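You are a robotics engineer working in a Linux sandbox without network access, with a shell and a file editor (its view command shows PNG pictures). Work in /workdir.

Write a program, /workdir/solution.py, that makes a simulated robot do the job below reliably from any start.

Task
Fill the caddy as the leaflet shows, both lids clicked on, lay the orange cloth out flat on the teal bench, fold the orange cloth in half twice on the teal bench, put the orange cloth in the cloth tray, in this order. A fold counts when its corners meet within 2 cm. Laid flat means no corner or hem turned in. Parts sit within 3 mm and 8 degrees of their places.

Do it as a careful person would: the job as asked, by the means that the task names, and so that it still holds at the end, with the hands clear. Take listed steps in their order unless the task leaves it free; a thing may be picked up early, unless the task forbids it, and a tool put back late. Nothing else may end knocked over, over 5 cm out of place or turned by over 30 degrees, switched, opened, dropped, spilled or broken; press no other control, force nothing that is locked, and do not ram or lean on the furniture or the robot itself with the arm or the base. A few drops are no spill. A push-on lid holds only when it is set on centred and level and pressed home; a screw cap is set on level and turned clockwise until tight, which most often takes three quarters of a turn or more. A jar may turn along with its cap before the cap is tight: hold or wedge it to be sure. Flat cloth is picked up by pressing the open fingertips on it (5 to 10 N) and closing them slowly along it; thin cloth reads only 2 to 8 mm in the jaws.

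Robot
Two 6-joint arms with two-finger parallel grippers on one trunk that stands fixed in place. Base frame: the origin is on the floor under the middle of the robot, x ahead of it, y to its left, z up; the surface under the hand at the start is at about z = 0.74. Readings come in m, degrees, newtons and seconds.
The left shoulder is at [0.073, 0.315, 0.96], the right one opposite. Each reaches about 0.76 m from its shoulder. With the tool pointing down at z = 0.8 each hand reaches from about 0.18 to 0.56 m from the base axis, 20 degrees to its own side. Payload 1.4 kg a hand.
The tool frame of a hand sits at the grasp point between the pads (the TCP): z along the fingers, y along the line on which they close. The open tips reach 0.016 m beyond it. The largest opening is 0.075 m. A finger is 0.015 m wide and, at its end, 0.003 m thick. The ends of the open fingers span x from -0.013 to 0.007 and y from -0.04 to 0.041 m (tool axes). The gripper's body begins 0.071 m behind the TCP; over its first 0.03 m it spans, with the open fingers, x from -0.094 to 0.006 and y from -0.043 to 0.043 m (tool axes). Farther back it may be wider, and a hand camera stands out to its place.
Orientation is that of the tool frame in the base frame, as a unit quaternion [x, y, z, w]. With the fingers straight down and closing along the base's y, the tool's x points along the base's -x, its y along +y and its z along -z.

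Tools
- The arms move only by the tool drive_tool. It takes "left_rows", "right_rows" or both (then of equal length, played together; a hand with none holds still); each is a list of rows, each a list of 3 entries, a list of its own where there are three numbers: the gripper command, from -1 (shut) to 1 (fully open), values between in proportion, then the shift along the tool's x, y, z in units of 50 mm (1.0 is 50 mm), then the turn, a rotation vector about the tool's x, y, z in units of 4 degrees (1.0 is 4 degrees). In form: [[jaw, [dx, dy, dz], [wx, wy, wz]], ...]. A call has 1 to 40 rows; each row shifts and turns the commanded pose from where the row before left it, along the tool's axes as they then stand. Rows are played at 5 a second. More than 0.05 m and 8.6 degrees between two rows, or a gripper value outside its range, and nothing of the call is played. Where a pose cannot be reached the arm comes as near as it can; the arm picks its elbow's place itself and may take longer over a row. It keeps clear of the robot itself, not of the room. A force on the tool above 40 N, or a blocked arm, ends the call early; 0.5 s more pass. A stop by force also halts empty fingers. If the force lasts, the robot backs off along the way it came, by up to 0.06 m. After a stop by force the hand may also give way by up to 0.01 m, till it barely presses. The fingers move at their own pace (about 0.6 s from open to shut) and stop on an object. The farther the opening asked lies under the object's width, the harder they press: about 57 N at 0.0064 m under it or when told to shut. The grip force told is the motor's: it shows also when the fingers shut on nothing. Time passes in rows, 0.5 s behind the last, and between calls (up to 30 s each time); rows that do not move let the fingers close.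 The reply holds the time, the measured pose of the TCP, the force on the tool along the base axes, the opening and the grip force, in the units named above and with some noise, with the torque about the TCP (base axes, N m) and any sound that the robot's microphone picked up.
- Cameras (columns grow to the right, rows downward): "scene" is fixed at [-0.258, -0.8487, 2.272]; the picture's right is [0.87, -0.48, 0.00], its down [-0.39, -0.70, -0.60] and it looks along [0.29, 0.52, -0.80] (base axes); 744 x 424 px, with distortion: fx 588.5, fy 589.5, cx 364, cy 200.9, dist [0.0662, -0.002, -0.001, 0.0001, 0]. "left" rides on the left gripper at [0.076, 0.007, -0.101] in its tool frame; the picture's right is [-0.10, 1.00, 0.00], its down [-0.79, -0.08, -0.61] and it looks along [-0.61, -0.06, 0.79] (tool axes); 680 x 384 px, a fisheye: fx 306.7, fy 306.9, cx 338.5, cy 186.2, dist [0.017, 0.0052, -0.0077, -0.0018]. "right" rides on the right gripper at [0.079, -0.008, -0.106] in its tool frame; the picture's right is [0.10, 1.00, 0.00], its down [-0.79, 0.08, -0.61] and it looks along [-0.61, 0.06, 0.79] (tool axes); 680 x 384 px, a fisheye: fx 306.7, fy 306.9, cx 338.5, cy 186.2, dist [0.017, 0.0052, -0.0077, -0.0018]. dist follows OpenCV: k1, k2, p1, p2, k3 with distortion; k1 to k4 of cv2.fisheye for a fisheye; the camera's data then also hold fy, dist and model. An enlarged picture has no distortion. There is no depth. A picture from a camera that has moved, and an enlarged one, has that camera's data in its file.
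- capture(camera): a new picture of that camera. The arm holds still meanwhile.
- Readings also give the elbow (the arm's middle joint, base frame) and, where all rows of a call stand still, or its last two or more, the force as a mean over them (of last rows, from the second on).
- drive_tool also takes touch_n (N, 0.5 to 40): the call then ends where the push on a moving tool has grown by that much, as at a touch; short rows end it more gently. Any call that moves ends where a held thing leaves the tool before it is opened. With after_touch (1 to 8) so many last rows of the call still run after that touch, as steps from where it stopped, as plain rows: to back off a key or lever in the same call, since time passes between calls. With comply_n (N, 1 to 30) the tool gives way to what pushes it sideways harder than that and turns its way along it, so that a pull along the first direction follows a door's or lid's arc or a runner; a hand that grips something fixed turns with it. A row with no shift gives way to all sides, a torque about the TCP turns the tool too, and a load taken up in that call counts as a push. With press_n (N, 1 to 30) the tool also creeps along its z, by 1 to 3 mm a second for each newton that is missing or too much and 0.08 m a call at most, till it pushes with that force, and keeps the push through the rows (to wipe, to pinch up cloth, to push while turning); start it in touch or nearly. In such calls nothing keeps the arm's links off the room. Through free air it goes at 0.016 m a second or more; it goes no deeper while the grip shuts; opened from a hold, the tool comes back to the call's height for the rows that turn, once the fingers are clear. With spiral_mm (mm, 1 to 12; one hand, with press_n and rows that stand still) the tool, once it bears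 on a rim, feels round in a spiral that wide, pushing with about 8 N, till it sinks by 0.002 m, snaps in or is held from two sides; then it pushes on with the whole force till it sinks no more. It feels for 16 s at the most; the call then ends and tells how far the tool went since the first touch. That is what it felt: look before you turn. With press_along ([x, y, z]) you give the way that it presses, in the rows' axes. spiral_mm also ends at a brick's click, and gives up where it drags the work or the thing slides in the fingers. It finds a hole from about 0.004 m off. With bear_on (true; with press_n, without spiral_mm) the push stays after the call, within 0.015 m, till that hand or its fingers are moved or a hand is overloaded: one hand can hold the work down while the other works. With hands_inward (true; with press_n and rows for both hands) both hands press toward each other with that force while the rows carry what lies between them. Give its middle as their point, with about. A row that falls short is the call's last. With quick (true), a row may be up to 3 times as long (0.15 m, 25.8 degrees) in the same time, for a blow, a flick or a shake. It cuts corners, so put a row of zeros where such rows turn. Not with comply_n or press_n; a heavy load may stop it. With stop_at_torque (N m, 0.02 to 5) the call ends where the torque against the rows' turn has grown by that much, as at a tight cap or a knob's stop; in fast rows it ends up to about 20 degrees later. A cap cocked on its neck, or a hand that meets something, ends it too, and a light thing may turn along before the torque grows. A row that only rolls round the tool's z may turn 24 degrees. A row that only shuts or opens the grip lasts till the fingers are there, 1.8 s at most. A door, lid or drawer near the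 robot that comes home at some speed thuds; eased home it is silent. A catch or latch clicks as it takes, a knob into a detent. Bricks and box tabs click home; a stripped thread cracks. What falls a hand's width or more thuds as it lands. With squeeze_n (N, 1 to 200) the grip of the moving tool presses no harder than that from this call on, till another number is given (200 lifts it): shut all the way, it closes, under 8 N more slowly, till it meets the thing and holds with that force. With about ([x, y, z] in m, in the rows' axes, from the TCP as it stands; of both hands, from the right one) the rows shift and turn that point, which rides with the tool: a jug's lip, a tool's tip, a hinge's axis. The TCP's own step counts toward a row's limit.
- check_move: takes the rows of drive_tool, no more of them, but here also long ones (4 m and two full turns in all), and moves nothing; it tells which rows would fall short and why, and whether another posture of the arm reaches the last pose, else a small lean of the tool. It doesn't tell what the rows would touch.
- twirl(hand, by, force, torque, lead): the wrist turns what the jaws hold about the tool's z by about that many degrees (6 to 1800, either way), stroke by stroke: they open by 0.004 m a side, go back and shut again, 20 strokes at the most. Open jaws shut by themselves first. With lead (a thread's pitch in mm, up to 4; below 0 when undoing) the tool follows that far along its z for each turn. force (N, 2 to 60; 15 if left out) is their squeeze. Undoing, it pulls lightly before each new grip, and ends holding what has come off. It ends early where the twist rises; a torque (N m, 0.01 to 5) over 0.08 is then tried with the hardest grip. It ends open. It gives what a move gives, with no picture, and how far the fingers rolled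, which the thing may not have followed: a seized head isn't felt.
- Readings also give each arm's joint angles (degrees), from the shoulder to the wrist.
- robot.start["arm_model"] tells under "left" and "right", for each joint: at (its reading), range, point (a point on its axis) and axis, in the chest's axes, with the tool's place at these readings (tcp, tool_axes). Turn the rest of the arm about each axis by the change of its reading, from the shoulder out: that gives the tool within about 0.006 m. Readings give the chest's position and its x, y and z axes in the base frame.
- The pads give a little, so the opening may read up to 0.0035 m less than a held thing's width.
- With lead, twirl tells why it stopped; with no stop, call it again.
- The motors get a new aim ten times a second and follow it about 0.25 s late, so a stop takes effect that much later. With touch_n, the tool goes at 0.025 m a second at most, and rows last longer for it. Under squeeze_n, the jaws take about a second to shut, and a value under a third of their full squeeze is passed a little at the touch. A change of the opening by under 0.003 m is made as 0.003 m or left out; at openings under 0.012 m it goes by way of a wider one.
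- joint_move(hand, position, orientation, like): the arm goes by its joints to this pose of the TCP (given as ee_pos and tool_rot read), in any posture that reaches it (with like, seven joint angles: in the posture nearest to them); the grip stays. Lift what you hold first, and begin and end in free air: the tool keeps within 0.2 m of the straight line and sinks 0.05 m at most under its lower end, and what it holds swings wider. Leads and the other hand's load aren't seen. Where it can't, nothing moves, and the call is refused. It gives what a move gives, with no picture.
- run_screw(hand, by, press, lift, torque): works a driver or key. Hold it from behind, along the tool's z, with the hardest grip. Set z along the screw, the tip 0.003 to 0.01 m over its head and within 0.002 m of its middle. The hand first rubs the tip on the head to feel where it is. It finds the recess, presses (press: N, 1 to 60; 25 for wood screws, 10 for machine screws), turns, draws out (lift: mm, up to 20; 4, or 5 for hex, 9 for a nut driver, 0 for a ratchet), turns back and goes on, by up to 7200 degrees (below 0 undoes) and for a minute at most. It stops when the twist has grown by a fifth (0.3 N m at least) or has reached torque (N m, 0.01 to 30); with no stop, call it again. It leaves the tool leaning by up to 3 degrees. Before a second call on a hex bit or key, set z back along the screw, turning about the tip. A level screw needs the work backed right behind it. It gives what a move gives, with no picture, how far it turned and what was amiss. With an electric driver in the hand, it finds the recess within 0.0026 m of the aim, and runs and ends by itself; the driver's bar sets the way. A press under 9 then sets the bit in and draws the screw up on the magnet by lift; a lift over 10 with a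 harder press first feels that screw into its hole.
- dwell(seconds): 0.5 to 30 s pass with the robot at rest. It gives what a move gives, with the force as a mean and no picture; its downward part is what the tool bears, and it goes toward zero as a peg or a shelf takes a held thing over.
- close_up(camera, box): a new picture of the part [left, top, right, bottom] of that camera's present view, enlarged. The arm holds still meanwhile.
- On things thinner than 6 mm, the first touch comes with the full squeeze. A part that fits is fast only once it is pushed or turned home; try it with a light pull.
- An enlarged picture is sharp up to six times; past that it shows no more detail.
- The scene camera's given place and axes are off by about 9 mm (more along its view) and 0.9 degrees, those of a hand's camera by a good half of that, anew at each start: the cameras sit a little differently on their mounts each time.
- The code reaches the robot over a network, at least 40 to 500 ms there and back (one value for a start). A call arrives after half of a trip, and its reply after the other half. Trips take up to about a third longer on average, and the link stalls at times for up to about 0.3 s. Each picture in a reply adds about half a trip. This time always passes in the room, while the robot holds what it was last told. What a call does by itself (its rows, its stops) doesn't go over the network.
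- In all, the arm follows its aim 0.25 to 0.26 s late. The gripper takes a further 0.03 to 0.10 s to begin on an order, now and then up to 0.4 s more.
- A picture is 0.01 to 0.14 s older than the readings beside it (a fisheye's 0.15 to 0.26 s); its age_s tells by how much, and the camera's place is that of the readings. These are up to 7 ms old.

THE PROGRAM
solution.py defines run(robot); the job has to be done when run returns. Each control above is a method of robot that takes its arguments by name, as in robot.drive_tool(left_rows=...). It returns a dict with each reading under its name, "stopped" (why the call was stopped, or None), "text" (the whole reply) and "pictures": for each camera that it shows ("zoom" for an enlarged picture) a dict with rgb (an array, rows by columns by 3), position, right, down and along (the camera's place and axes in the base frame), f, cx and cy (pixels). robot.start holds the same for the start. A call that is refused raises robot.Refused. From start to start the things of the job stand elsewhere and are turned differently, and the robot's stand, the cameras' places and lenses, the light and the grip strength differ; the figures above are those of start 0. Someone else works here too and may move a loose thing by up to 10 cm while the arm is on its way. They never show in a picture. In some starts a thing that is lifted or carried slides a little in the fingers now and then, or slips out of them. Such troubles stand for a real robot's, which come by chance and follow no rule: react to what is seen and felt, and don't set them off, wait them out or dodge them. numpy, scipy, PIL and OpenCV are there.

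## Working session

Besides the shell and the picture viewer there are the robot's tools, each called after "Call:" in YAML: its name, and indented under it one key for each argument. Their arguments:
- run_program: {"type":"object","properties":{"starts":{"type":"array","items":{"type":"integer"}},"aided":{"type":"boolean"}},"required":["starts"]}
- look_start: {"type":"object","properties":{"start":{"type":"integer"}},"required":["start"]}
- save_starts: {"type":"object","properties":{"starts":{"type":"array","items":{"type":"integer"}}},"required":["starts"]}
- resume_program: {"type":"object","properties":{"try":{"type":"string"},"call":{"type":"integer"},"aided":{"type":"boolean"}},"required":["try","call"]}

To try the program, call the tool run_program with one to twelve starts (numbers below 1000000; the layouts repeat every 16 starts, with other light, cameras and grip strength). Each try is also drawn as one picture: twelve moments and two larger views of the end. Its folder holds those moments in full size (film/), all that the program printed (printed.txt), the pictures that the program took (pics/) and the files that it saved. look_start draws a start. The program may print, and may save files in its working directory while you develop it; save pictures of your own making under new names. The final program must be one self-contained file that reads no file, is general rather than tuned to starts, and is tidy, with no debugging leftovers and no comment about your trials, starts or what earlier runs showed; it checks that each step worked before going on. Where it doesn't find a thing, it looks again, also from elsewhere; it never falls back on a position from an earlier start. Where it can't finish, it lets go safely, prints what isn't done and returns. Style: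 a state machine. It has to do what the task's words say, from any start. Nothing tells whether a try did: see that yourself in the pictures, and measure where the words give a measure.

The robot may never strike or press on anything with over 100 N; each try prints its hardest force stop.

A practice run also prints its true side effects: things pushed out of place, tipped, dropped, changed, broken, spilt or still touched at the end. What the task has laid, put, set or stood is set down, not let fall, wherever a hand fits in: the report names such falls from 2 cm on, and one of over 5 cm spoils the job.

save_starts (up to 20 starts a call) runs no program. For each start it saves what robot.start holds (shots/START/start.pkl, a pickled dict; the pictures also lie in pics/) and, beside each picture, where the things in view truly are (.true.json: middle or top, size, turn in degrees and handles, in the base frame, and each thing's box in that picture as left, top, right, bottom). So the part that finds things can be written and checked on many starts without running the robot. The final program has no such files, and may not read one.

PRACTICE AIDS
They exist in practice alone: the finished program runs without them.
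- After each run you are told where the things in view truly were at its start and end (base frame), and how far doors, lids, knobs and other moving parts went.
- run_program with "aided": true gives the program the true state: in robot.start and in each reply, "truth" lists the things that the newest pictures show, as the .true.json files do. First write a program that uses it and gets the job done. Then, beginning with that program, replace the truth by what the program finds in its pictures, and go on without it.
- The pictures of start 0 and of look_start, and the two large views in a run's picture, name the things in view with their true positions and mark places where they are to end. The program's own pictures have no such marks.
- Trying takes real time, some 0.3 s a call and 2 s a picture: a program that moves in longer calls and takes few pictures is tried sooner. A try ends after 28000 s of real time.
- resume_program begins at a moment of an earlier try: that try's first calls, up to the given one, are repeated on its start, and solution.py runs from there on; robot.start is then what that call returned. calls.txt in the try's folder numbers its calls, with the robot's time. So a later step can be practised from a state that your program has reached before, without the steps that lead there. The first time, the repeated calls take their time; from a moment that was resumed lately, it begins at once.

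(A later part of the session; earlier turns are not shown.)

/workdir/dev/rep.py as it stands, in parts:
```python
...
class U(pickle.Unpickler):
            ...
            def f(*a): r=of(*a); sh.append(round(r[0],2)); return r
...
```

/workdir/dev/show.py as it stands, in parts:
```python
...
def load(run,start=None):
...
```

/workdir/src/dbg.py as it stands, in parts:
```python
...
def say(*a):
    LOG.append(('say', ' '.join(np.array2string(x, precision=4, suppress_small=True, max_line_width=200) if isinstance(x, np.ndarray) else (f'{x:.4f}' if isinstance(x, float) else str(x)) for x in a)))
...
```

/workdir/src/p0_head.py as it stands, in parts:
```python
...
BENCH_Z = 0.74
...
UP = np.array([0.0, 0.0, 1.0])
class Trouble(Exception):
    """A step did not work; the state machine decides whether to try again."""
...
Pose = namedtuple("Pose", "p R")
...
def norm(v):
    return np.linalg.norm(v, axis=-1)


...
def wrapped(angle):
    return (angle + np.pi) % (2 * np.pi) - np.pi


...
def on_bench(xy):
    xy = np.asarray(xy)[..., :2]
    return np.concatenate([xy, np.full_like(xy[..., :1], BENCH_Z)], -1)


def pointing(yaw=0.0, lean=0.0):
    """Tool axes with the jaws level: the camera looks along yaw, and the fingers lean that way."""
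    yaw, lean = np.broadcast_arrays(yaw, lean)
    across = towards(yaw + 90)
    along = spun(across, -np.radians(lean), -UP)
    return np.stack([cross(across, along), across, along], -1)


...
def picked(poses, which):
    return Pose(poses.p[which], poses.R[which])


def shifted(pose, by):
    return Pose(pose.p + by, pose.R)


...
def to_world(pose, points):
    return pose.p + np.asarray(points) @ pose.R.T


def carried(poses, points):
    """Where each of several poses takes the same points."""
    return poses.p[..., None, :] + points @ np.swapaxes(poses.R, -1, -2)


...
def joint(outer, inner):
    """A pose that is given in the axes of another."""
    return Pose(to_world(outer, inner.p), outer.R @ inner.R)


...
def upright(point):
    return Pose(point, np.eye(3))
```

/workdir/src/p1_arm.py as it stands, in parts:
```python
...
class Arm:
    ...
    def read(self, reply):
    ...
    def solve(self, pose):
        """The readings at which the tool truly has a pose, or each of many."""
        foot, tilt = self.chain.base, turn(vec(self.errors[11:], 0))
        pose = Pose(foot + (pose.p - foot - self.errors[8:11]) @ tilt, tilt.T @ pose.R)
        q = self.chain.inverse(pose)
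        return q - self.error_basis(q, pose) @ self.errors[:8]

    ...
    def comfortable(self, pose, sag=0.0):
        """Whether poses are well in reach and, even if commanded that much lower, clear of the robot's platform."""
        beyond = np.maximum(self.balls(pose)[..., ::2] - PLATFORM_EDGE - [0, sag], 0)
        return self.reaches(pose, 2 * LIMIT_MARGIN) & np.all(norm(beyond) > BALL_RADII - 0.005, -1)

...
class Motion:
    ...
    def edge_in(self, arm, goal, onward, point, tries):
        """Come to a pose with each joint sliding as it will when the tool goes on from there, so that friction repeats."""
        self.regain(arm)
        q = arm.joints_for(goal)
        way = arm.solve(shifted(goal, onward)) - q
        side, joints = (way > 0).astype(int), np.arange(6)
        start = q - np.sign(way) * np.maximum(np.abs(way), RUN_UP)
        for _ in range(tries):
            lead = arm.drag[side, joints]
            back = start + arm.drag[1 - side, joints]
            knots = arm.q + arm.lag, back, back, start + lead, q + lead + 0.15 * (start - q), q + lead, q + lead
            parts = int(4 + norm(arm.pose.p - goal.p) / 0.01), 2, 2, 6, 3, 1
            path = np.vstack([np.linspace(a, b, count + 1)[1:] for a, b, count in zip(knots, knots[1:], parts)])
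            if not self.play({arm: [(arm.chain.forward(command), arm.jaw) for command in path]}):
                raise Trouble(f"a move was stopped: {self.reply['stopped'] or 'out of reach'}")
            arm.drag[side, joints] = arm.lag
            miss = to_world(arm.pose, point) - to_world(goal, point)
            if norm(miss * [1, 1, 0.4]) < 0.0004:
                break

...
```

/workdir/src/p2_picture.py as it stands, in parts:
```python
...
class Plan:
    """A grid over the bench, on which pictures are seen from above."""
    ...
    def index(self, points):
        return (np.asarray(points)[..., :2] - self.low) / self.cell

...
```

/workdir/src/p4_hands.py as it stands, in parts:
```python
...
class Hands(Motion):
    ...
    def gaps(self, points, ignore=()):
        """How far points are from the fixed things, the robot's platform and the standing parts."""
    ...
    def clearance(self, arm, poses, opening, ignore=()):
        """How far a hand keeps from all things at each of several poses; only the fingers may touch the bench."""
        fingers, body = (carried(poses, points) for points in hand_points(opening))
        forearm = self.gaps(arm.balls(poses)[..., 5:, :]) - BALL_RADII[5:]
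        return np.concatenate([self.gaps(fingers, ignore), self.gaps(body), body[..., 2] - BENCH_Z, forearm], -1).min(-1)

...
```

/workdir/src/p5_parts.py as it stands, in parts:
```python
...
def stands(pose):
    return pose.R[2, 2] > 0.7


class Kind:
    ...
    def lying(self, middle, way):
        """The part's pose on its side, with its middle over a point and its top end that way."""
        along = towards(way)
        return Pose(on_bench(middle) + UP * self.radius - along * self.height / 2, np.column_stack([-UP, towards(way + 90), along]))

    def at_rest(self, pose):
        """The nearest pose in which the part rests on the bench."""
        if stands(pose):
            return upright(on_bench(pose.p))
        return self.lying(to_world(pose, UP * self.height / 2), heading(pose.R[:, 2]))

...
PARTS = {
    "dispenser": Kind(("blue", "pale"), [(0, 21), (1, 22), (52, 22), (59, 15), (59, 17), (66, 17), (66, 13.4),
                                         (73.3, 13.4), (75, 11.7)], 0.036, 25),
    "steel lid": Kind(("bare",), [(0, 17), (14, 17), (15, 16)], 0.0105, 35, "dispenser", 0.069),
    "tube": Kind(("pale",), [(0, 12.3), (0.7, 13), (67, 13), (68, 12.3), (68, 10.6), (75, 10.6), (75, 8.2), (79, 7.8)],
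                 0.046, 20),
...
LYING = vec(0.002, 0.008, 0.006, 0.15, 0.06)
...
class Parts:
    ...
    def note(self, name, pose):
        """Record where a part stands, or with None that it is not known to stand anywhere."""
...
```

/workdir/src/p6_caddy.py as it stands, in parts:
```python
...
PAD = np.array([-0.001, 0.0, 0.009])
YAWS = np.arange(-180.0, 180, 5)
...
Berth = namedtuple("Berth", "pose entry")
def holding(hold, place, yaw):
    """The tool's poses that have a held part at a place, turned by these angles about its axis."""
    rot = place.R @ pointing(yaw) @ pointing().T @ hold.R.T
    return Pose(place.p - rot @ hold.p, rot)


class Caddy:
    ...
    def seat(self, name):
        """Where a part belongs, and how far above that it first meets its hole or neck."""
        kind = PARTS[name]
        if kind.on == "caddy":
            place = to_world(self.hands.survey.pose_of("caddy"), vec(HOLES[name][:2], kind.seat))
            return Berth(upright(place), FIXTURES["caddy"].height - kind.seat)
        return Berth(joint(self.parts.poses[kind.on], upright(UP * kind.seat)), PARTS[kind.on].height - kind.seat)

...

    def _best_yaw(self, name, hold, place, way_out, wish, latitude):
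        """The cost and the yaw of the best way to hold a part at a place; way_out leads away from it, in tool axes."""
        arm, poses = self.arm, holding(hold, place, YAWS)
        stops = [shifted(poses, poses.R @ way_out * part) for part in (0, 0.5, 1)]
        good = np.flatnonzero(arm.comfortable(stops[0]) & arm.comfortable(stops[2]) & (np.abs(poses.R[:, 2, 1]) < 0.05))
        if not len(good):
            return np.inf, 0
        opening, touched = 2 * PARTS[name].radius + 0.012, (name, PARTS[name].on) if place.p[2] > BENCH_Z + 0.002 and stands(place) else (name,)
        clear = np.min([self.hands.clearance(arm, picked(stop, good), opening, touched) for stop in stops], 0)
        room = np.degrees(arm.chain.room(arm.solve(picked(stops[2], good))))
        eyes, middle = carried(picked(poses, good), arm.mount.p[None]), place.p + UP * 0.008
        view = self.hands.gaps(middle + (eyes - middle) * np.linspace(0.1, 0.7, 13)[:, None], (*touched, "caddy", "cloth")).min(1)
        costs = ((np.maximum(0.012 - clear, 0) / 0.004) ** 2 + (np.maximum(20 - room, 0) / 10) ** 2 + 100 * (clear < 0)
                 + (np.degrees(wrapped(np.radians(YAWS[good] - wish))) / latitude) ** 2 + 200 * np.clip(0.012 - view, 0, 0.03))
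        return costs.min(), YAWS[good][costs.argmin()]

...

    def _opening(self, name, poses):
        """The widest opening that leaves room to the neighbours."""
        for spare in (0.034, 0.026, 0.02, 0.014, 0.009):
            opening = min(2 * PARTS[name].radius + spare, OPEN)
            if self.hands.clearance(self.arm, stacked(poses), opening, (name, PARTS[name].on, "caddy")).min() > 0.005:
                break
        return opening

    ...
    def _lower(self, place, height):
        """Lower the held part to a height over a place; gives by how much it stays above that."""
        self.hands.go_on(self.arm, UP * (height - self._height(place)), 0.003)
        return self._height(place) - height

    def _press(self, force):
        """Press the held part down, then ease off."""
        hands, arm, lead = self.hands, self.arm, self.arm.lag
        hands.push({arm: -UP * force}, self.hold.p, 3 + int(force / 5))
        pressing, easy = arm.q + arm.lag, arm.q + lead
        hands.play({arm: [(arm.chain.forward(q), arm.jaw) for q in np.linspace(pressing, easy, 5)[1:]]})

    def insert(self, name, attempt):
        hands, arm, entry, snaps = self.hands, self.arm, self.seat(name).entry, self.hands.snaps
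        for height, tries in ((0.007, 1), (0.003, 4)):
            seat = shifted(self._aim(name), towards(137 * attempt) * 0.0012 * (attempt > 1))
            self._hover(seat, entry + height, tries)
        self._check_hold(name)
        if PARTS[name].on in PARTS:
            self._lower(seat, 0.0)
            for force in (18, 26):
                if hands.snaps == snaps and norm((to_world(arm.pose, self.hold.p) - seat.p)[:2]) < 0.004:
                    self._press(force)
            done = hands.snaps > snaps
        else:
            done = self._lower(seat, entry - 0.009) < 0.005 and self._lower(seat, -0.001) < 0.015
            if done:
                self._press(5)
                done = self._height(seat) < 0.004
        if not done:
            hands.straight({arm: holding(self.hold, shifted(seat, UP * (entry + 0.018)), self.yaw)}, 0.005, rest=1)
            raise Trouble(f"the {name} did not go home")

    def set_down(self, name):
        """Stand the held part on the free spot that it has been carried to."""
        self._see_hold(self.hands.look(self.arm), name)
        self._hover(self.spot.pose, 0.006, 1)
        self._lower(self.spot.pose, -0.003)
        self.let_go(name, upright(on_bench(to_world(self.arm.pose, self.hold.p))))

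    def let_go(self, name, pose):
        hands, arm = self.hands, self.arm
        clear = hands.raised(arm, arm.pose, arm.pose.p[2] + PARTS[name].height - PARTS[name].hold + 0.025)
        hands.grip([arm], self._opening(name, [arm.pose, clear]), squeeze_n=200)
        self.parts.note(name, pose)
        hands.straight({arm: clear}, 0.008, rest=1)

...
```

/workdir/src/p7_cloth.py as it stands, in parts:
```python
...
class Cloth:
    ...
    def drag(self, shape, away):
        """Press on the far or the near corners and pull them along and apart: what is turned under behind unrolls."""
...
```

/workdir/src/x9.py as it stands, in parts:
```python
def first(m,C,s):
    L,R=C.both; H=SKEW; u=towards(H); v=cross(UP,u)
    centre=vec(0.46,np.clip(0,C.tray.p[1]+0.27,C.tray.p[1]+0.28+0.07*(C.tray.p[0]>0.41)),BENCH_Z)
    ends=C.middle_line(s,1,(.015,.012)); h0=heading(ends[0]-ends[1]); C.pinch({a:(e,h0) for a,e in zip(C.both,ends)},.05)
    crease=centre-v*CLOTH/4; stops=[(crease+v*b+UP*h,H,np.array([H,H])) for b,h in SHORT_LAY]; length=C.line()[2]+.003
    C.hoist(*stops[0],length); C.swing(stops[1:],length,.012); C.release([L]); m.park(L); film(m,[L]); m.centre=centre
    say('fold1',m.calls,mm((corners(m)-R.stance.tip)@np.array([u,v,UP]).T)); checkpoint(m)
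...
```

Call:
run_program:
  starts: [2,4,3,9,5]
  aided: true

```text
start 2: the program ran to its end; ended at 269 s after 155 calls; force stops 0; side effects: none; picture: runs/074_start2/film.png
truly, at the start (base frame, m): blue pump dispenser middle [0.413, 0.322, 0.777], turned -68.0 degrees; white swab tube middle [0.389, 0.248, 0.779], turned -22.0 degrees; yellow cleaner dropper middle [0.452, 0.469, 0.785], turned -152.0 degrees; red dust blower middle [0.48, 0.157, 0.79], turned -32.0 degrees; steel dispenser lid middle [0.352, 0.42, 0.747], turned -159.0 degrees; green tube lid middle [0.309, 0.345, 0.747], turned 142.0 degrees; orange cloth middle [0.433, -0.058, 0.758], its own corners [[0.456, -0.034, 0.741], [0.484, -0.102, 0.741], [0.317, -0.062, 0.741], [0.383, 0.083, 0.742]], 31% lying open; teal bench top [0.54, 0.05, 0.74], turned -90.0 degrees; cloth tray top [0.435, -0.35, 0.744], turned -90.0 degrees; cleaning caddy middle [0.535, 0.31, 0.753], turned -90.0 degrees; cloth tray middle [0.435, -0.35, 0.752], turned -90.0 degrees; leaflet middle [0.71, 0.327, 0.873], turned -91.0 degrees
truly, at the end (base frame, m): blue pump dispenser middle [0.538, 0.374, 0.782], turned -99.0 degrees; white swab tube middle [0.403, 0.245, 0.753], turned -100.0 degrees; yellow cleaner dropper middle [0.452, 0.469, 0.785], turned -152.0 degrees; red dust blower middle [0.48, 0.157, 0.79], turned -32.0 degrees; steel dispenser lid middle [0.538, 0.374, 0.821], turned 151.0 degrees; green tube lid middle [0.309, 0.345, 0.747], turned 142.0 degrees; orange cloth middle [0.433, -0.058, 0.758], its own corners [[0.456, -0.034, 0.741], [0.484, -0.102, 0.741], [0.317, -0.062, 0.741], [0.383, 0.083, 0.742]], 31% lying open; teal bench top [0.54, 0.05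, 0.74], turned -90.0 degrees; cloth tray top [0.435, -0.35, 0.744], turned -90.0 degrees; cleaning caddy middle [0.535, 0.31, 0.753], turned -90.0 degrees; cloth tray middle [0.435, -0.35, 0.752], turned -90.0 degrees; leaflet middle [0.71, 0.327, 0.873], turned -91.0 degrees
EXC Trouble('there is no way to take the tube')

start 4: the program ran to its end; ended at 508 s after 255 calls; force stops 0; side effects: none; picture: runs/074_start4/film.png
truly, at the start (base frame, m): blue pump dispenser middle [0.353, 0.221, 0.777], turned -99.0 degrees; white swab tube middle [0.337, 0.405, 0.779], turned -62.0 degrees; yellow cleaner dropper middle [0.336, 0.497, 0.785], turned -129.0 degrees; red dust blower middle [0.235, 0.38, 0.79], turned -4.0 degrees; steel dispenser lid middle [0.251, 0.295, 0.747], turned -146.0 degrees; green tube lid middle [0.488, 0.452, 0.747], turned 153.0 degrees; orange cloth middle [0.409, -0.073, 0.757], its own corners [[0.433, -0.067, 0.741], [0.447, -0.13, 0.74], [0.293, -0.056, 0.741], [0.367, 0.072, 0.742]], 31% lying open; teal bench top [0.49, 0.05, 0.74], turned -90.0 degrees; cloth tray top [0.385, -0.35, 0.744], turned -90.0 degrees; cleaning caddy middle [0.485, 0.31, 0.753], turned -90.0 degrees; cloth tray middle [0.385, -0.35, 0.752], turned -90.0 degrees; leaflet middle [0.649, 0.372, 0.873], turned -93.0 degrees
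truly, at the end (base frame, m): blue pump dispenser middle [0.488, 0.374, 0.782], turned -108.0 degrees; white swab tube middle [0.489, 0.326, 0.784], turned -86.0 degrees; yellow cleaner dropper middle [0.305, 0.475, 0.755], turned -55.0 degrees; red dust blower middle [0.235, 0.38, 0.79], turned -4.0 degrees; steel dispenser lid middle [0.488, 0.374, 0.821], turned -106.0 degrees; green tube lid middle [0.489, 0.326, 0.825], turned 52.0 degrees; orange cloth middle [0.409, -0.073, 0.757], its own corners [[0.433, -0.067, 0.741], [0.447, -0.13, 0.74], [0.293, -0.056, 0.741], [0.367, 0.072, 0.742]], 31% lying open; teal bench top [0.49, 0.05, 0.74], turned -90.0 degrees; cloth tray top [0.385, -0.35, 0.744], turned -90.0 degrees; cloth tray middle [0.385, -0.35, 0.752], turned -90.0 degrees; cleaning caddy middle [0.485, 0.31, 0.753], turned -90.0 degrees; leaflet middle [0.649, 0.372, 0.873], turned -93.0 degrees
EXC Trouble('there is no way to take the dropper')

start 3: the program ran to its end; ended at 455 s after 229 calls; force stops 0; side effects: none; picture: runs/074_start3/film.png
truly, at the start (base frame, m): blue pump dispenser middle [0.459, 0.192, 0.777], turned -39.0 degrees; white swab tube middle [0.457, 0.419, 0.779], turned -93.0 degrees; yellow cleaner dropper middle [0.38, 0.205, 0.785], turned 100.0 degrees; red dust blower middle [0.35, 0.496, 0.79], turned -162.0 degrees; steel dispenser lid middle [0.316, 0.15, 0.747], turned -175.0 degrees; green tube lid middle [0.361, 0.384, 0.747], turned -82.0 degrees; orange cloth middle [0.509, 0.019, 0.757], its own corners [[0.547, 0.072, 0.741], [0.597, 0.004, 0.74], [0.432, -0.038, 0.741], [0.386, 0.119, 0.743]], 33% lying open; teal bench top [0.54, 0.1, 0.74], turned -90.0 degrees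; cloth tray top [0.435, -0.3, 0.744], turned -90.0 degrees; cleaning caddy middle [0.535, 0.36, 0.753], turned -90.0 degrees; cloth tray middle [0.435, -0.3, 0.752], turned -90.0 degrees
truly, at the end (base frame, m): blue pump dispenser middle [0.538, 0.423, 0.782], turned -33.0 degrees; white swab tube middle [0.539, 0.376, 0.784], turned -166.0 degrees; yellow cleaner dropper middle [0.539, 0.337, 0.79], turned 65.0 degrees; red dust blower middle [0.54, 0.292, 0.795], turned 104.0 degrees; steel dispenser lid middle [0.538, 0.423, 0.821], turned -168.0 degrees; green tube lid middle [0.539, 0.376, 0.825], turned -148.0 degrees; orange cloth middle [0.509, 0.019, 0.757], its own corners [[0.547, 0.072, 0.741], [0.597, 0.004, 0.74], [0.432, -0.038, 0.741], [0.386, 0.119, 0.743]], 33% lying open; teal bench top [0.54, 0.1, 0.74], turned -90.0 degrees; cloth tray top [0.435, -0.3, 0.744], turned -90.0 degrees; cleaning caddy middle [0.535, 0.36, 0.753], turned -90.0 degrees; leaflet middle [0.714, 0.444, 0.873], turned -87.0 degrees; cloth tray middle [0.435, -0.3, 0.752], turned -90.0 degrees

start 9: the program ran to its end; ended at 503 s after 226 calls; force stops 0; side effects: none; picture: runs/074_start9/film.png
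truly, at the start (base frame, m): blue pump dispenser middle [0.419, 0.514, 0.777], turned 38.0 degrees; white swab tube middle [0.364, 0.417, 0.779], turned 110.0 degrees; yellow cleaner dropper middle [0.381, 0.652, 0.785], turned 176.0 degrees; red dust blower middle [0.457, 0.261, 0.79], turned 120.0 degrees; steel dispenser lid middle [0.513, 0.63, 0.747], turned -21.0 degrees; green tube lid middle [0.442, 0.333, 0.747], turned -107.0 degrees; orange cloth middle [0.478, 0.11, 0.759], its own corners [[0.499, 0.149, 0.741], [0.555, 0.091, 0.74], [0.4, 0.015, 0.741], [0.365, 0.199, 0.742]], 30% lying open; teal bench top [0.54, 0.2, 0.74], turned -90.0 degrees; cloth tray top [0.435, -0.2, 0.744], turned -90.0 degrees; cloth tray middle [0.435, -0.2, 0.752], turned -90.0 degrees; cleaning caddy middle [0.535, 0.46, 0.753], turned -90.0 degrees
truly, at the end (base frame, m): blue pump dispenser middle [0.539, 0.525, 0.782], turned -13.0 degrees; white swab tube middle [0.54, 0.476, 0.784], turned 35.0 degrees; yellow cleaner dropper middle [0.54, 0.436, 0.79], turned 71.0 degrees; red dust blower middle [0.54, 0.393, 0.795], turned 74.0 degrees; steel dispenser lid middle [0.539, 0.525, 0.821], turned -76.0 degrees; green tube lid middle [0.54, 0.476, 0.825], turned -81.0 degrees; orange cloth middle [0.478, 0.11, 0.759], its own corners [[0.499, 0.149, 0.741], [0.555, 0.091, 0.74], [0.4, 0.015, 0.741], [0.365, 0.199, 0.742]], 30% lying open; teal bench top [0.54, 0.2, 0.74], turned -90.0 degrees; cloth tray top [0.435, -0.2, 0.744], turned -90.0 degrees; cleaning caddy middle [0.535, 0.46, 0.753], turned -90.0 degrees; leaflet middle [0.706, 0.485, 0.873], turned -86.0 degrees; cloth tray middle [0.435, -0.2, 0.752], turned -90.0 degrees

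start 5: the program ran to its end; ended at 439 s after 215 calls; force stops 0; side effects: none; picture: runs/074_start5/film.png
truly, at the start (base frame, m): blue pump dispenser middle [0.544, 0.119, 0.777], turned 45.0 degrees; white swab tube middle [0.347, 0.195, 0.779], turned -102.0 degrees; yellow cleaner dropper middle [0.405, 0.437, 0.785], turned 56.0 degrees; red dust blower middle [0.414, 0.531, 0.79], turned 111.0 degrees; steel dispenser lid middle [0.29, 0.25, 0.747], turned 168.0 degrees; green tube lid middle [0.53, 0.195, 0.747], turned -175.0 degrees; orange cloth middle [0.479, -0.048, 0.754], its own corners [[0.51, -0.014, 0.741], [0.559, -0.058, 0.74], [0.375, -0.083, 0.741], [0.394, 0.066, 0.741]], 35% lying open; teal bench top [0.54, 0.1, 0.74], turned -90.0 degrees; cloth tray top [0.435, -0.3, 0.744], turned -90.0 degrees; cleaning caddy middle [0.535, 0.36, 0.753], turned -90.0 degrees; cloth tray middle [0.435, -0.3, 0.752], turned -90.0 degrees
truly, at the end (base frame, m): blue pump dispenser middle [0.538, 0.425, 0.782], turned 40.0 degrees; white swab tube middle [0.54, 0.376, 0.784], turned -137.0 degrees; yellow cleaner dropper middle [0.539, 0.337, 0.79], turned -22.0 degrees; red dust blower middle [0.539, 0.292, 0.795], turned 26.0 degrees; steel dispenser lid middle [0.538, 0.425, 0.821], turned -176.0 degrees; green tube lid middle [0.54, 0.376, 0.825], turned 150.0 degrees; orange cloth middle [0.479, -0.048, 0.754], its own corners [[0.51, -0.014, 0.741], [0.559, -0.058, 0.74], [0.375, -0.083, 0.741], [0.394, 0.066, 0.741]], 35% lying open; teal bench top [0.54, 0.1, 0.74], turned -90.0 degrees; cloth tray top [0.435, -0.3, 0.744], turned -90.0 degrees; cleaning caddy middle [0.535, 0.36, 0.753], turned -90.0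 degrees; leaflet middle [0.705, 0.437, 0.873], turned -84.0 degrees; cloth tray middle [0.435, -0.3, 0.752], turned -90.0 degrees
```

```bash
cd /workdir/runs; cat > ../dev/ins.sh <<'E'
cd /workdir/runs; for d in $1_*; do echo -n == $d; awk '/ taken /{printf "\n%s:",substr($1,1,3)} /LYING/{printf " {%s %s}",$2,$0~/LYING/?$NF:""} / det .*None/{printf " {%s None}",$2} /^   edge/{e=$3" "$4$5$6} /^   low/{ if(e!="") printf " e%s",e; e=""; printf " L%s%s%s%s",$3,$4,$5,$6} /^TROUBLE/{printf " !%s%s!",$(NF-1),$NF} END{print ""}' $d/say.txt | cut -c1-200; grep "EXC" $d/say.txt | cut -c1-200; done
E
bash ../dev/ins.sh 074
```

```text
== 074_start2
dis: !thefingers!
dis: e4 [-1.8,0.7,-0.3] L12[-0.1,0.1,12.8] L-1[-0.2,-0.0,-0.2]
ste: e4 [0.3,1.1,-0.0] L0[-0.4,0.5,0.9]
tub: !thefingers! {tube -10')} !thetube!
EXC Trouble('there is no way to take the tube') [('work', 1995), ('take', 1469), ('_plan', 1449)]
== 074_start3
dis: e4 [-2.0,-0.3,-0.6] L12[-2.3,-0.4,20.1] !gohome! e4 [-0.8,-2.1,-2.0] L12[0.7,-1.2,14.6] L-1[-0.2,-1.1,0.6]
ste: e4 [-0.3,0.7,-1.1] L0[-1.5,0.7,0.1]
tub: e4 [0.2,0.3,1.5] L12[-0.1,0.0,11.7] L-1[-0.7,-0.3,0.0]
gre: e4 [-0.1,0.3,-0.3] L0[-0.6,0.3,0.6]
dro: e4 [-0.0,0.5,1.0] L12[0.1,0.2,12.6] L-1[0.6,0.2,0.0]
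blo: e4 [1.1,0.1,-0.6] L12[2.3,0.0,14.6] L-1[1.8,0.1,1.0]
== 074_start4
dis: !thefingers!
dis: e4 [-1.2,0.4,-0.6] L12[-1.7,0.7,20.0] !gohome! e1 [-0.1,-0.3,-0.3] L12[0.1,-0.3,12.6] L-1[0.2,-0.3,0.6]
ste: e4 [-1.8,-0.2,-2.4] L0[-0.7,0.5,2.9]
tub: !thefingers! {tube 21')}
tub: e1 [-2.0,-0.4,-1.3] L-3[0.8,2.6,3.8]
tub: e1 [-0.3,0.1,0.1] L12[-0.7,-0.1,11.3] L-1[-0.5,-0.3,0.5]
gre: e4 [0.2,0.2,0.0] L0[0.1,0.2,0.8]
dro: !thefingers! {dropper -145')} !thedropper!
EXC Trouble('there is no way to take the dropper') [('work', 1995), ('take', 1469), ('_plan', 1449)]
== 074_start5
dis: e1 [0.1,0.1,-0.2] L12[0.2,0.1,13.5] L-1[0.1,-0.1,0.1]
ste: e4 [-1.4,-0.2,-1.5] L0[-1.3,0.0,0.9]
tub: e4 [1.3,0.4,1.1] L12[0.2,0.2,10.5] L-1[0.5,0.3,2.0]
gre: e2 [-0.1,0.1,0.7] L0[-0.5,0.1,1.0]
dro: e4 [-0.4,0.4,-0.5] L12[-0.5,-0.2,11.9] L-1[1.0,-0.2,2.9]
blo: e4 [-0.5,0.6,-0.3] L12[0.2,0.4,12.7] L-1[-0.6,0.7,1.1]
== 074_start9
dis: e4 [0.7,0.5,1.1] L12[0.0,0.0,10.3] L-1[1.3,0.6,2.0]
ste: e4 [0.0,-0.4,-0.2] L0[-0.5,-0.3,1.0]
tub: e4 [-0.8,-0.1,-1.4] L12[-0.3,0.2,14.2] L-1[0.2,0.4,0.6]
gre: e4 [-0.4,0.4,-1.7] L0[-0.6,0.4,1.5]
dro: e4 [1.9,-0.1,2.5] L12[3.2,0.4,19.4] !gohome! e4 [1.8,0.6,3.3] L12[0.6,-0.3,10.2] L-1[1.0,-0.3,2.0]
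blo: e4 [0.7,0.5,1.3] L12[1.8,1.2,13.2] L-1[1.7,1.3,1.0]
```

```bash
cd /workdir/src && python3 - <<'E'
s=open('p1_arm.py').read()
s=s.replace("            arm.drag[side, joints] = arm.lag\n","            arm.drag[side, joints] += 0.7 * (arm.lag - lead)\n").replace("norm(miss * [1, 1, 0.4]) < 0.0004","norm(miss * [1, 1, 0.3]) < 0.0007")
open('p1_arm.py','w').write(s)
s=open('p6_caddy.py').read()
a=s.index("    def _best_yaw"); b=s.index("    def _opening")
s=s[:a]+'''    def _best_yaw(self, name, hold, place, lift, back, wish, latitude):
        """The cost and the yaw of the best way to hold a part at a place, coming from that much higher and farther back."""
        arm, poses = self.arm, holding(hold, place, YAWS)
        stops = [shifted(poses, (UP * lift - poses.R[..., 2] * back) * part) for part in (0, 0.5, 1)]
        good = np.flatnonzero(arm.comfortable(stops[0]) & arm.comfortable(stops[2]) & (np.abs(poses.R[:, 2, 1]) < 0.05))
        if not len(good):
            return np.inf, 0
        seated = stands(place) and place.p[2] > BENCH_Z + 0.002
        opening, touched = 2 * PARTS[name].radius + 0.012, (name, PARTS[name].on) if seated else (name,)
        clear = np.min([self.hands.clearance(arm, picked(stop, good), opening, touched) for stop in stops], 0)
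        room = np.degrees(arm.chain.room(arm.solve(picked(stops[2], good))))
        eyes, middle = carried(picked(poses, good), arm.mount.p[None]), place.p + UP * 0.008
        sight = middle + (eyes - middle) * np.linspace(0.1, 0.7, 13)[:, None]
        view = self.hands.gaps(sight, (*touched, "caddy", "cloth")).min(1)
        costs = ((np.maximum(0.012 - clear, 0) / 0.004) ** 2 + (np.maximum(20 - room, 0) / 10) ** 2 + 100 * (clear < 0)
                 + (np.degrees(wrapped(np.radians(YAWS[good] - wish))) / latitude) ** 2 + 200 * np.clip(0.012 - view, 0, 0.03))
        return costs.min(), YAWS[good][costs.argmin()]

    def _berth_yaw(self, name, hold, berth):
        return self._best_yaw(name, hold, berth.pose, berth.entry + 0.025, 0, -25, 25 if berth.entry else 200)

    def _stopovers(self, name):
        """Handy places on the bench with room around them: to stand a part up, or else to lay it crosswise first."""
        points = on_bench(Plan((0.3, 0.18), (0.46, 0.5), 0.02).xy.reshape(-1, 2))
        room = np.minimum(*(self.hands.gaps(points + UP * z, [name]) for z in (0.001, -0.1)))
        points = points[np.argsort(0.2 * norm(points[:, :2] - [0.36, 0.3]) - np.minimum(room, 0.08))[:30:6]]
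        poses = [upright(point) for point in points]
        if not stands(self.parts.poses[name]):
            poses += [PARTS[name].lying(point, self.hands.bearing(self.arm, point) + way) for point in points for way in (60, -60)]
        return [Berth(pose, 0.0) for pose in poses]

    def _plan(self, name):
        """A hold that suits both ends of a part's way. Where there is none for its seat, it goes to a stopover first."""
        kind, place = PARTS[name], self.parts.poses[name]
        back, bearing = max(kind.height - kind.hold + 0.02, 0.04), self.hands.bearing(self.arm, place.p)
        for spot in [None] * int(stands(place)) + self._stopovers(name):
            plans = []
            for lean in range(-120, 121, 5) if spot else range(0, 33, 4):
                axes = pointing(0, lean).T
                hold = Pose(PAD - axes[:, 2] * (kind.hold + abs(lean) * 5e-5), axes)
                cost, yaw = self._best_yaw(name, hold, place, 0, back, bearing, 70 if stands(place) else 1000)
                if cost < 100:
                    cost += self._berth_yaw(name, hold, spot or self.seat(name))[0] + ((lean - 12) / 14) ** 2 * stands(place)
                plans.append((cost, hold, yaw))
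            cost, hold, yaw = min(plans, key=lambda plan: plan[0])
            if cost < 100:
                self.spot = spot
                return hold, yaw, upright(-UP * back)
        raise Trouble(f"there is no way to take the {name}")

'''+s[b:]
s=s.replace("self.let_go(name, upright(on_bench(to_world(self.arm.pose, self.hold.p))))","self.let_go(name, PARTS[name].at_rest(joint(self.arm.pose, self.hold)))")
s=s.replace('"""Stand the held part on the free spot that it has been carried to."""','"""Put the held part down at the stopover that it has been carried to."""')
s=s.replace("((0.007, 1), (0.003, 4))","((0.007, 1), (0.003, 5))")
s=s.replace("        self._lower(self.spot.pose, -0.003)\n","        self._lower(self.spot.pose, -0.002)\n        self._press(2)\n")
open('p6_caddy.py','w').write(s)
E
cd ../dev; cat > lying.py <<'E'
from rep import *
m=U(open(sorted(glob.glob('/workdir/runs/074_start2/ck*.pkl'),key=lambda f:int(f.split('ck')[-1][:-4]))[-1],'rb')).load(); J=m.job
for n in ('dropper','blower','green lid'): J.parts.note(n,None)
for name in ('tube',):
  for xy in ((.4,.245),(.3,.47),(.28,.3),(.45,.5),(.42,.15)):
    o=[];t=time.time()
    for way in range(0,360,45):
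        J.parts.note(name,PARTS[name].lying(np.array(xy),way)); r=''
        for k in range(3):
            try: J._plan(name)
            except Trouble: r+='X'; break
            if stands(J.spot.pose): r+='S'; break
            r+='L'; J.parts.note(name,J.spot.pose)
        o.append(r)
    print(name,xy,o,'%.0f'%(time.time()-t))
E
python3 lying.py
```

```text
tube (0.4, 0.245) ['LS', 'S', 'S', 'S', 'S', 'S', 'S', 'LS'] 8
tube (0.3, 0.47) ['S', 'S', 'LS', 'LS', 'LS', 'LS', 'S', 'S'] 10
tube (0.28, 0.3) ['S', 'S', 'S', 'LS', 'LS', 'LS', 'S', 'S'] 7
tube (0.45, 0.5) ['LS', 'LS', 'LS', 'S', 'S', 'S', 'S', 'LS'] 10
tube (0.42, 0.15) ['LS', 'S', 'S', 'S', 'S', 'S', 'S', 'LS'] 6
```

```bash
cd /workdir/src; cat xc.py x6.py; cat ../dev/fv.py ../dev/dry.sh; cat ../dev/fake.py; python3 - <<'E'
import json
print([t for t in json.load(open('/workdir/shots/0/pics/000_scene.true.json'))['things'] if 'cloth' in t['name'] or 'bench' in t['name']])
E
```

```text
def rect(m,p,hx,hy,yaw=0): m.model=p+np.array([[1,1,0],[1,-1,0],[-1,-1,0],[-1,1,0.]])*[hx,hy,0]@turn(UP*np.radians(yaw)).T
def seen(m,C,target,tag,arms=None):
    if 'FAKE' in globals():
        try: C.see(target,arms)
        except Trouble as e:
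            if 'not found' not in str(e) and 'not clear' not in str(e): raise
        q=m.model; d=q-q.mean(0); q=q[np.argsort(np.arctan2(d[:,1],d[:,0]))]
        return Shape(np.vstack([np.linspace(q[i-1],q[i],100) for i in range(4)])[:,:2])
    s=C.see(target,arms); t=truth(m,'orange cloth'); c=corners(m)
    log('see',m.calls,tag,s.outline[:,:2],s.tips[:,:2],c); d=np.sort(norm(c[:,None]-c[None])[np.triu_indices(4,1)])
    say(tag,m.calls,'open %.2f top %d'%(t['lies_open'],t['top_z']*1e3-740),'A%.2f U%.3f'%(s.area/CLOTH**2,s.unevenness()),'len',mm(s.lengths),'span',mm(s.spans),'gaps',mm(d[:2] if 'fold1' in tag else d[-2:] if tag[0]!='r' else d[:1]))
    return s
_pinch=Cloth.pinch
def _p(self,st,*a,**k):
    try: _pinch(self,st,*a,**k)
    finally: say('  pinch',self.hands.calls,*['%s %.0f/%.0f w%.1f %s'%(a.name[0],*a.stance[1:],a.width*1e3,mm(a.stance.tip-s.tip)) for a,s in st.items()],*['held %.0f/%.0f'%a.stance[1:] for a in self.both if a.laden and a not in st])
Cloth.pinch=_p
_rel=Cloth.release
def _r(self,arms,*a,**k):
    say('  drop',self.hands.calls,*['%s %.0f/%.0f w%.1f %s'%(a.name[0],*a.stance[1:],a.width*1e3,mm(a.stance.tip)) for a in arms]); _rel(self,arms,*a,**k)
Cloth.release=_r
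_sc=Cloth.spot_corner
def _s(self,arm,near,out):
    if 'FAKE' in globals(): return near,-out
    r=_sc(self,arm,near,out); c=corners(self.hands); c=c[np.argsort(norm(c-r[0]))[:2]]; say('  corner',self.hands.calls,'off',mm(r[0]-near),'true',mm(c-r[0])); return r
Cloth.spot_corner=_s
def nth(first):
    import glob
    return int(_os.environ.get('NTH',0)) if 'FAKE' in globals() else max(int(d.split('/')[-1][:3]) for d in glob.glob('/workdir/runs/[0-9][0-9][0-9]_*'))-first

def peek(m,F,H):
    L=m.left; m.park(m.right); m.travel({L:m.viewing(L,F,pointing(H-100,20),.2,10)},.85,rest=1,jaws=OPEN); m.look(L)
def flatten(m,C):
    c=C.site; rect(m,c,.12,.12); n=0; sides=[0,3,1,0,3,1]
    for i in range(12):
        s=seen(m,C,c,'r%d'%i); near=s.centre[0]<.46
        if near and s.unevenness()<.045+.002*i: return s
        if s.area<.68*CLOTH**2 or n>5: C.spread(s,sides.pop(0)); c=C.site; n=0
        else: c=C.drag(s,near); n+=1
        rect(m,c,.152*(1 if i>1 else .9),.152)
    raise Trouble('not flat')
def work(robot):
    m=begin(robot); C=Cloth(m)
    if not hasattr(m,'flat'): m.flat=flatten(m,C); checkpoint(m,tag='flat')
    if not hasattr(m,'strip'):
        c,m.way=C.fold_once(m.flat); rect(m,c,.152,.076,m.way); m.strip=seen(m,C,c,'fold1',[m.left]); checkpoint(m,tag='strip')
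    def tell(t): say(t,m.calls,mm((corners(m)-F)@np.array([towards(H),towards(H+90),UP]).T))
    if not hasattr(m,'packet'):
        F,H=C.fold_twice(m.strip,m.way); m.left.strictness=m.right.strictness=1; peek(m,F,H); tell('free'); C.smooth(F,H,.014); peek(m,F,H); tell('wiped')
        c=F-(towards(H)+towards(H+90))*.076; rect(m,c,.076,.076,H); m.packet=seen(m,C,c,'fold2'); m.way=H; checkpoint(m,tag='packet')
    C.stow(m.packet,m.way); rect(m,C.tray.p,.076,.076); seen(m,C,C.tray.p,'tray',[m.right]); checkpoint(m)
from show import *
import sys,os
W=int(sys.argv[2]); ims=[]; tags=sys.argv[3].split(',')
for run in map(int,sys.argv[1].split(',')):
  for d in sorted(glob.glob('/workdir/runs/%03d_start*'%run),key=lambda s:int(s.split('start')[1])):
    s=d.split('start')[1]
    if len(sys.argv)>4 and s not in sys.argv[4].split(','): continue
    LOG,calls,P=load(run,s)
    for e in LOG:
        if e[0]=='see' and any(e[2].startswith(t) for t in tags):
            n=e[1]; c=(e[4].min(0)+e[4].max(0))/2; h=.19 if np.ptp(e[4],axis=0).max()>.24 else .13; pl=Plan(c-h,c+h,2*h/W); ps=[P[k] for k in range(n-4,n+1) if k in P and P[k].tool.p[2]>.88]
            vs=[p.read(p.rgb,pl.pixels(p,.742)) for p in ps]; w=[p.read(p.clear,pl.pixels(p,.742))>.99 for p in ps]; im=vs[0]
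            for i,v in zip(vs[1:],w[1:]): im=np.where(v[...,None],i,im)
            im=np.uint8(im)[...,::-1].copy()
            for i,q in enumerate(e[5]): u=pl.index(q); cv2.circle(im,(int(u[1]),int(u[0])),3,[(255,0,0),(0,255,0),(0,0,0),(255,255,255)][i],1)
            im=im[::-1,::-1][:W,:W].copy(); cv2.putText(im,f'{s} {e[2]} {n}',(3,12),0,.42,(0,255,255),1); ims.append(im)
k=int(os.environ.get("N",1400//W)); ims+=[ims[0]*0]*(-len(ims)%k); cv2.imwrite('/workdir/v/a.png',np.vstack([np.hstack(ims[i:i+k]) for i in range(0,len(ims),k)]))
for k in "$@"; do b=$((k%16)); n=$(ls ../runs/018_start$b/ck* | grep -o 'ck[0-9]*' | tr -d ck); echo "== $k"; K=$k python3 fake.py 018_start$b $n v | grep -E "${G:-EXC|calls|UNRE|pinch}" | cut -c1-${W:-60} | awk '{printf "%s | ", $0} END {print ""}'; done
"""kinematic dry run: python3 fake.py RUN_START CALL"""
import sys,pickle,os,numpy as np,copy
from scipy.spatial.transform import Rotation as Ro
G={'__name__':'sol','FAKE':int(os.environ.get('K',0))}; exec(compile(open('/workdir/solution.py').read(),'solution.py','exec'),G)
class Fake:
    class Refused(Exception): pass
    def __init__(s,run,call):
        LOG=pickle.load(open(f'/workdir/runs/{run}/log.pkl','rb')); C=[e for e in LOG if e[0]=='call' and e[1]<=call]
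        st=pickle.load(open('/workdir/shots/%d/start.pkl'%(int(run.split('start')[1])%16),'rb'))
        s.start={**st,**[e[4] for e in C if 'left_ee_pos' in e[4]][-1]}; s.start['pictures']=st['pictures']; s.t=0; s.n=0
        s.arms={n:G['Arm'](n,st) for n in ('left','right')}
        for a in s.arms.values(): a.read(s.start); a.told=a.chain.forward(a.q)
        s.truth=[t for e in C for t in e[4].get('truth',[])]
    def reply(s,**k):
        s.n+=1; r={'time_s':s.t,'stopped':None,'text':'','pictures':{},'truth':s.truth}
        for n,a in s.arms.items():
            p=a.chain.forward(a.q); q=np.zeros(7); q[G['JOINTS']]=np.degrees(a.q)
            r.update({n+'_ee_pos':p.p,n+'_tool_rot':Ro.from_matrix(p.R).as_quat(),n+'_joint angles':q,n+'_width':max(a.jaw,.002),n+'_finger_force':0,n+'_force':np.zeros(3),n+'_torque':np.zeros(3)})
        r.update(k); return r
    def drive_tool(s,**k):
        for n,a in s.arms.items():
            rows=k.get(n+'_rows') or []
            for j,d,w in rows:
                a.told=G['Pose'](a.told.p+a.told.R@np.array(d)*.05,a.told.R@G['turn'](np.radians(w)*4)); a.jaw=(j+1)/2*.075
                q=a.chain.inverse(a.told)
                if a.chain.room(q)<-.01: print('UNREACHABLE',s.n,n,a.told.p)
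                else: a.q=a.q+np.sign(q-a.q)*np.maximum(np.abs(q-a.q)-a.drag[1],0)
            if rows: dt=len(rows)*.2
        s.t+=dt+.8; return s.reply()
    def joint_move(s,hand,position,orientation,like=None):
        a=s.arms[hand]; a.told=G['Pose'](np.array(position),Ro.from_quat(orientation).as_matrix()); return s.reply()
    def dwell(s,seconds): s.t+=seconds; return s.reply()
    def pic(s,camera):
        d=dict(s.start['pictures'][camera])
        if camera in s.arms:
            a=s.arms[camera]; t=a.chain.forward(a.q); R=t.R@a.mount.R
            d.update(position=t.p+t.R@a.mount.p,right=R[:,0],down=R[:,1],along=R[:,2])
        return d
    def capture(s,camera): return s.reply(pictures={camera:s.pic(camera)})
    def close_up(s,camera,box): return s.reply(pictures={'zoom':s.pic(camera)})
os.makedirs('/tmp/fake',exist_ok=True); os.chdir('/tmp/fake')
r=Fake(sys.argv[1],int(sys.argv[2])); G['run'](r); print('calls',r.n,'t %.0f'%r.t)
if len(sys.argv)>3: print(open('say.txt').read())
[{'name': 'orange cloth', 'centre': [0.378, -0.047, 0.756], 'corners': [[0.438, 0.027, 0.743], [0.263, 0.033, 0.743], [0.265, -0.105, 0.749], [0.478, -0.084, 0.759]], 'top_z': 0.797, 'own_corners': [[0.403, -0.012, 0.741], [0.451, -0.062, 0.741], [0.28, -0.117, 0.741], [0.263, 0.033, 0.743]], 'lies_open': 0.31, 'box': [391, 216, 457, 274]}, {'name': 'teal bench', 'top': [0.49, 0.1, 0.74], 'size': [1.26, 0.59], 'yaw': -90.0}, {'name': 'cloth tray', 'top': [0.385, -0.3, 0.744], 'size': [0.223, 0.223], 'yaw': -90.0}, {'name': 'cloth tray', 'centre': [0.385, -0.3, 0.752], 'size': [0.235, 0.235, 0.025], 'yaw': -90.0, 'tilt': 0, 'foot_top_z': [0.74, 0.765], 'box': [417, 256, 533, 360]}]
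```

```bash
cd /workdir/dev; grep -v "^ \|checkpoint" ../runs/069_start0/say.txt | cut -c1-170; N=7 python3 fv.py 069 210 "" 0,4 2>&1 | tail -3
```

```text
r0 36 open 0.31 top 57 A0.31 U0.704 len [149, 212, 114, 215] span [115, 118, 130, 103] gaps [69]
r1 62 open 0.76 top 36 A0.80 U0.261 len [309, 273, 228, 307] span [196, 194, 163, 197] gaps [237]
r2 78 open 0.89 top 33 A0.92 U0.095 len [305, 292, 276, 287] span [210, 213, 200, 212] gaps [258]
r3 92 open 0.98 top 14 A1.00 U0.071 len [301, 304, 311, 309] span [222, 206, 214, 214] gaps [304]
r4 108 open 0.98 top 11 A1.01 U0.031 len [300, 306, 310, 309] span [219, 217, 215, 217] gaps [305]
r5 124 open 0.99 top 8 A1.01 U0.036 len [299, 304, 311, 310] span [217, 216, 216, 216] gaps [304]
fold1 141 open 0.48 top 30 A0.53 U0.492 len [158, 312, 160, 307] span [168, 180, 178, 173] gaps [12, 14]
free 164 [[2, 9, 1], [-36, 5, 4], [-28, 0, 30], [-11, 21, 2]]
wiped 175 [[2, 9, 1], [32, 7, 7], [47, -12, 1], [-10, 21, 2]]
fold2 182 open 0.27 top 30 A0.27 U0.741 len [165, 155, 142, 194] span [112, 113, 87, 103] gaps [50, 66]
tray 201 open 0.28 top 31 A0.27 U0.740 len [194, 152, 141, 161] span [108, 114, 105, 109] gaps [48, 66]
```

```bash
cd /workdir/dev; N=6 python3 fv.py 069 230 r,fold2 0,4 2>&1 | tail -3
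```

```text
(no output)
```

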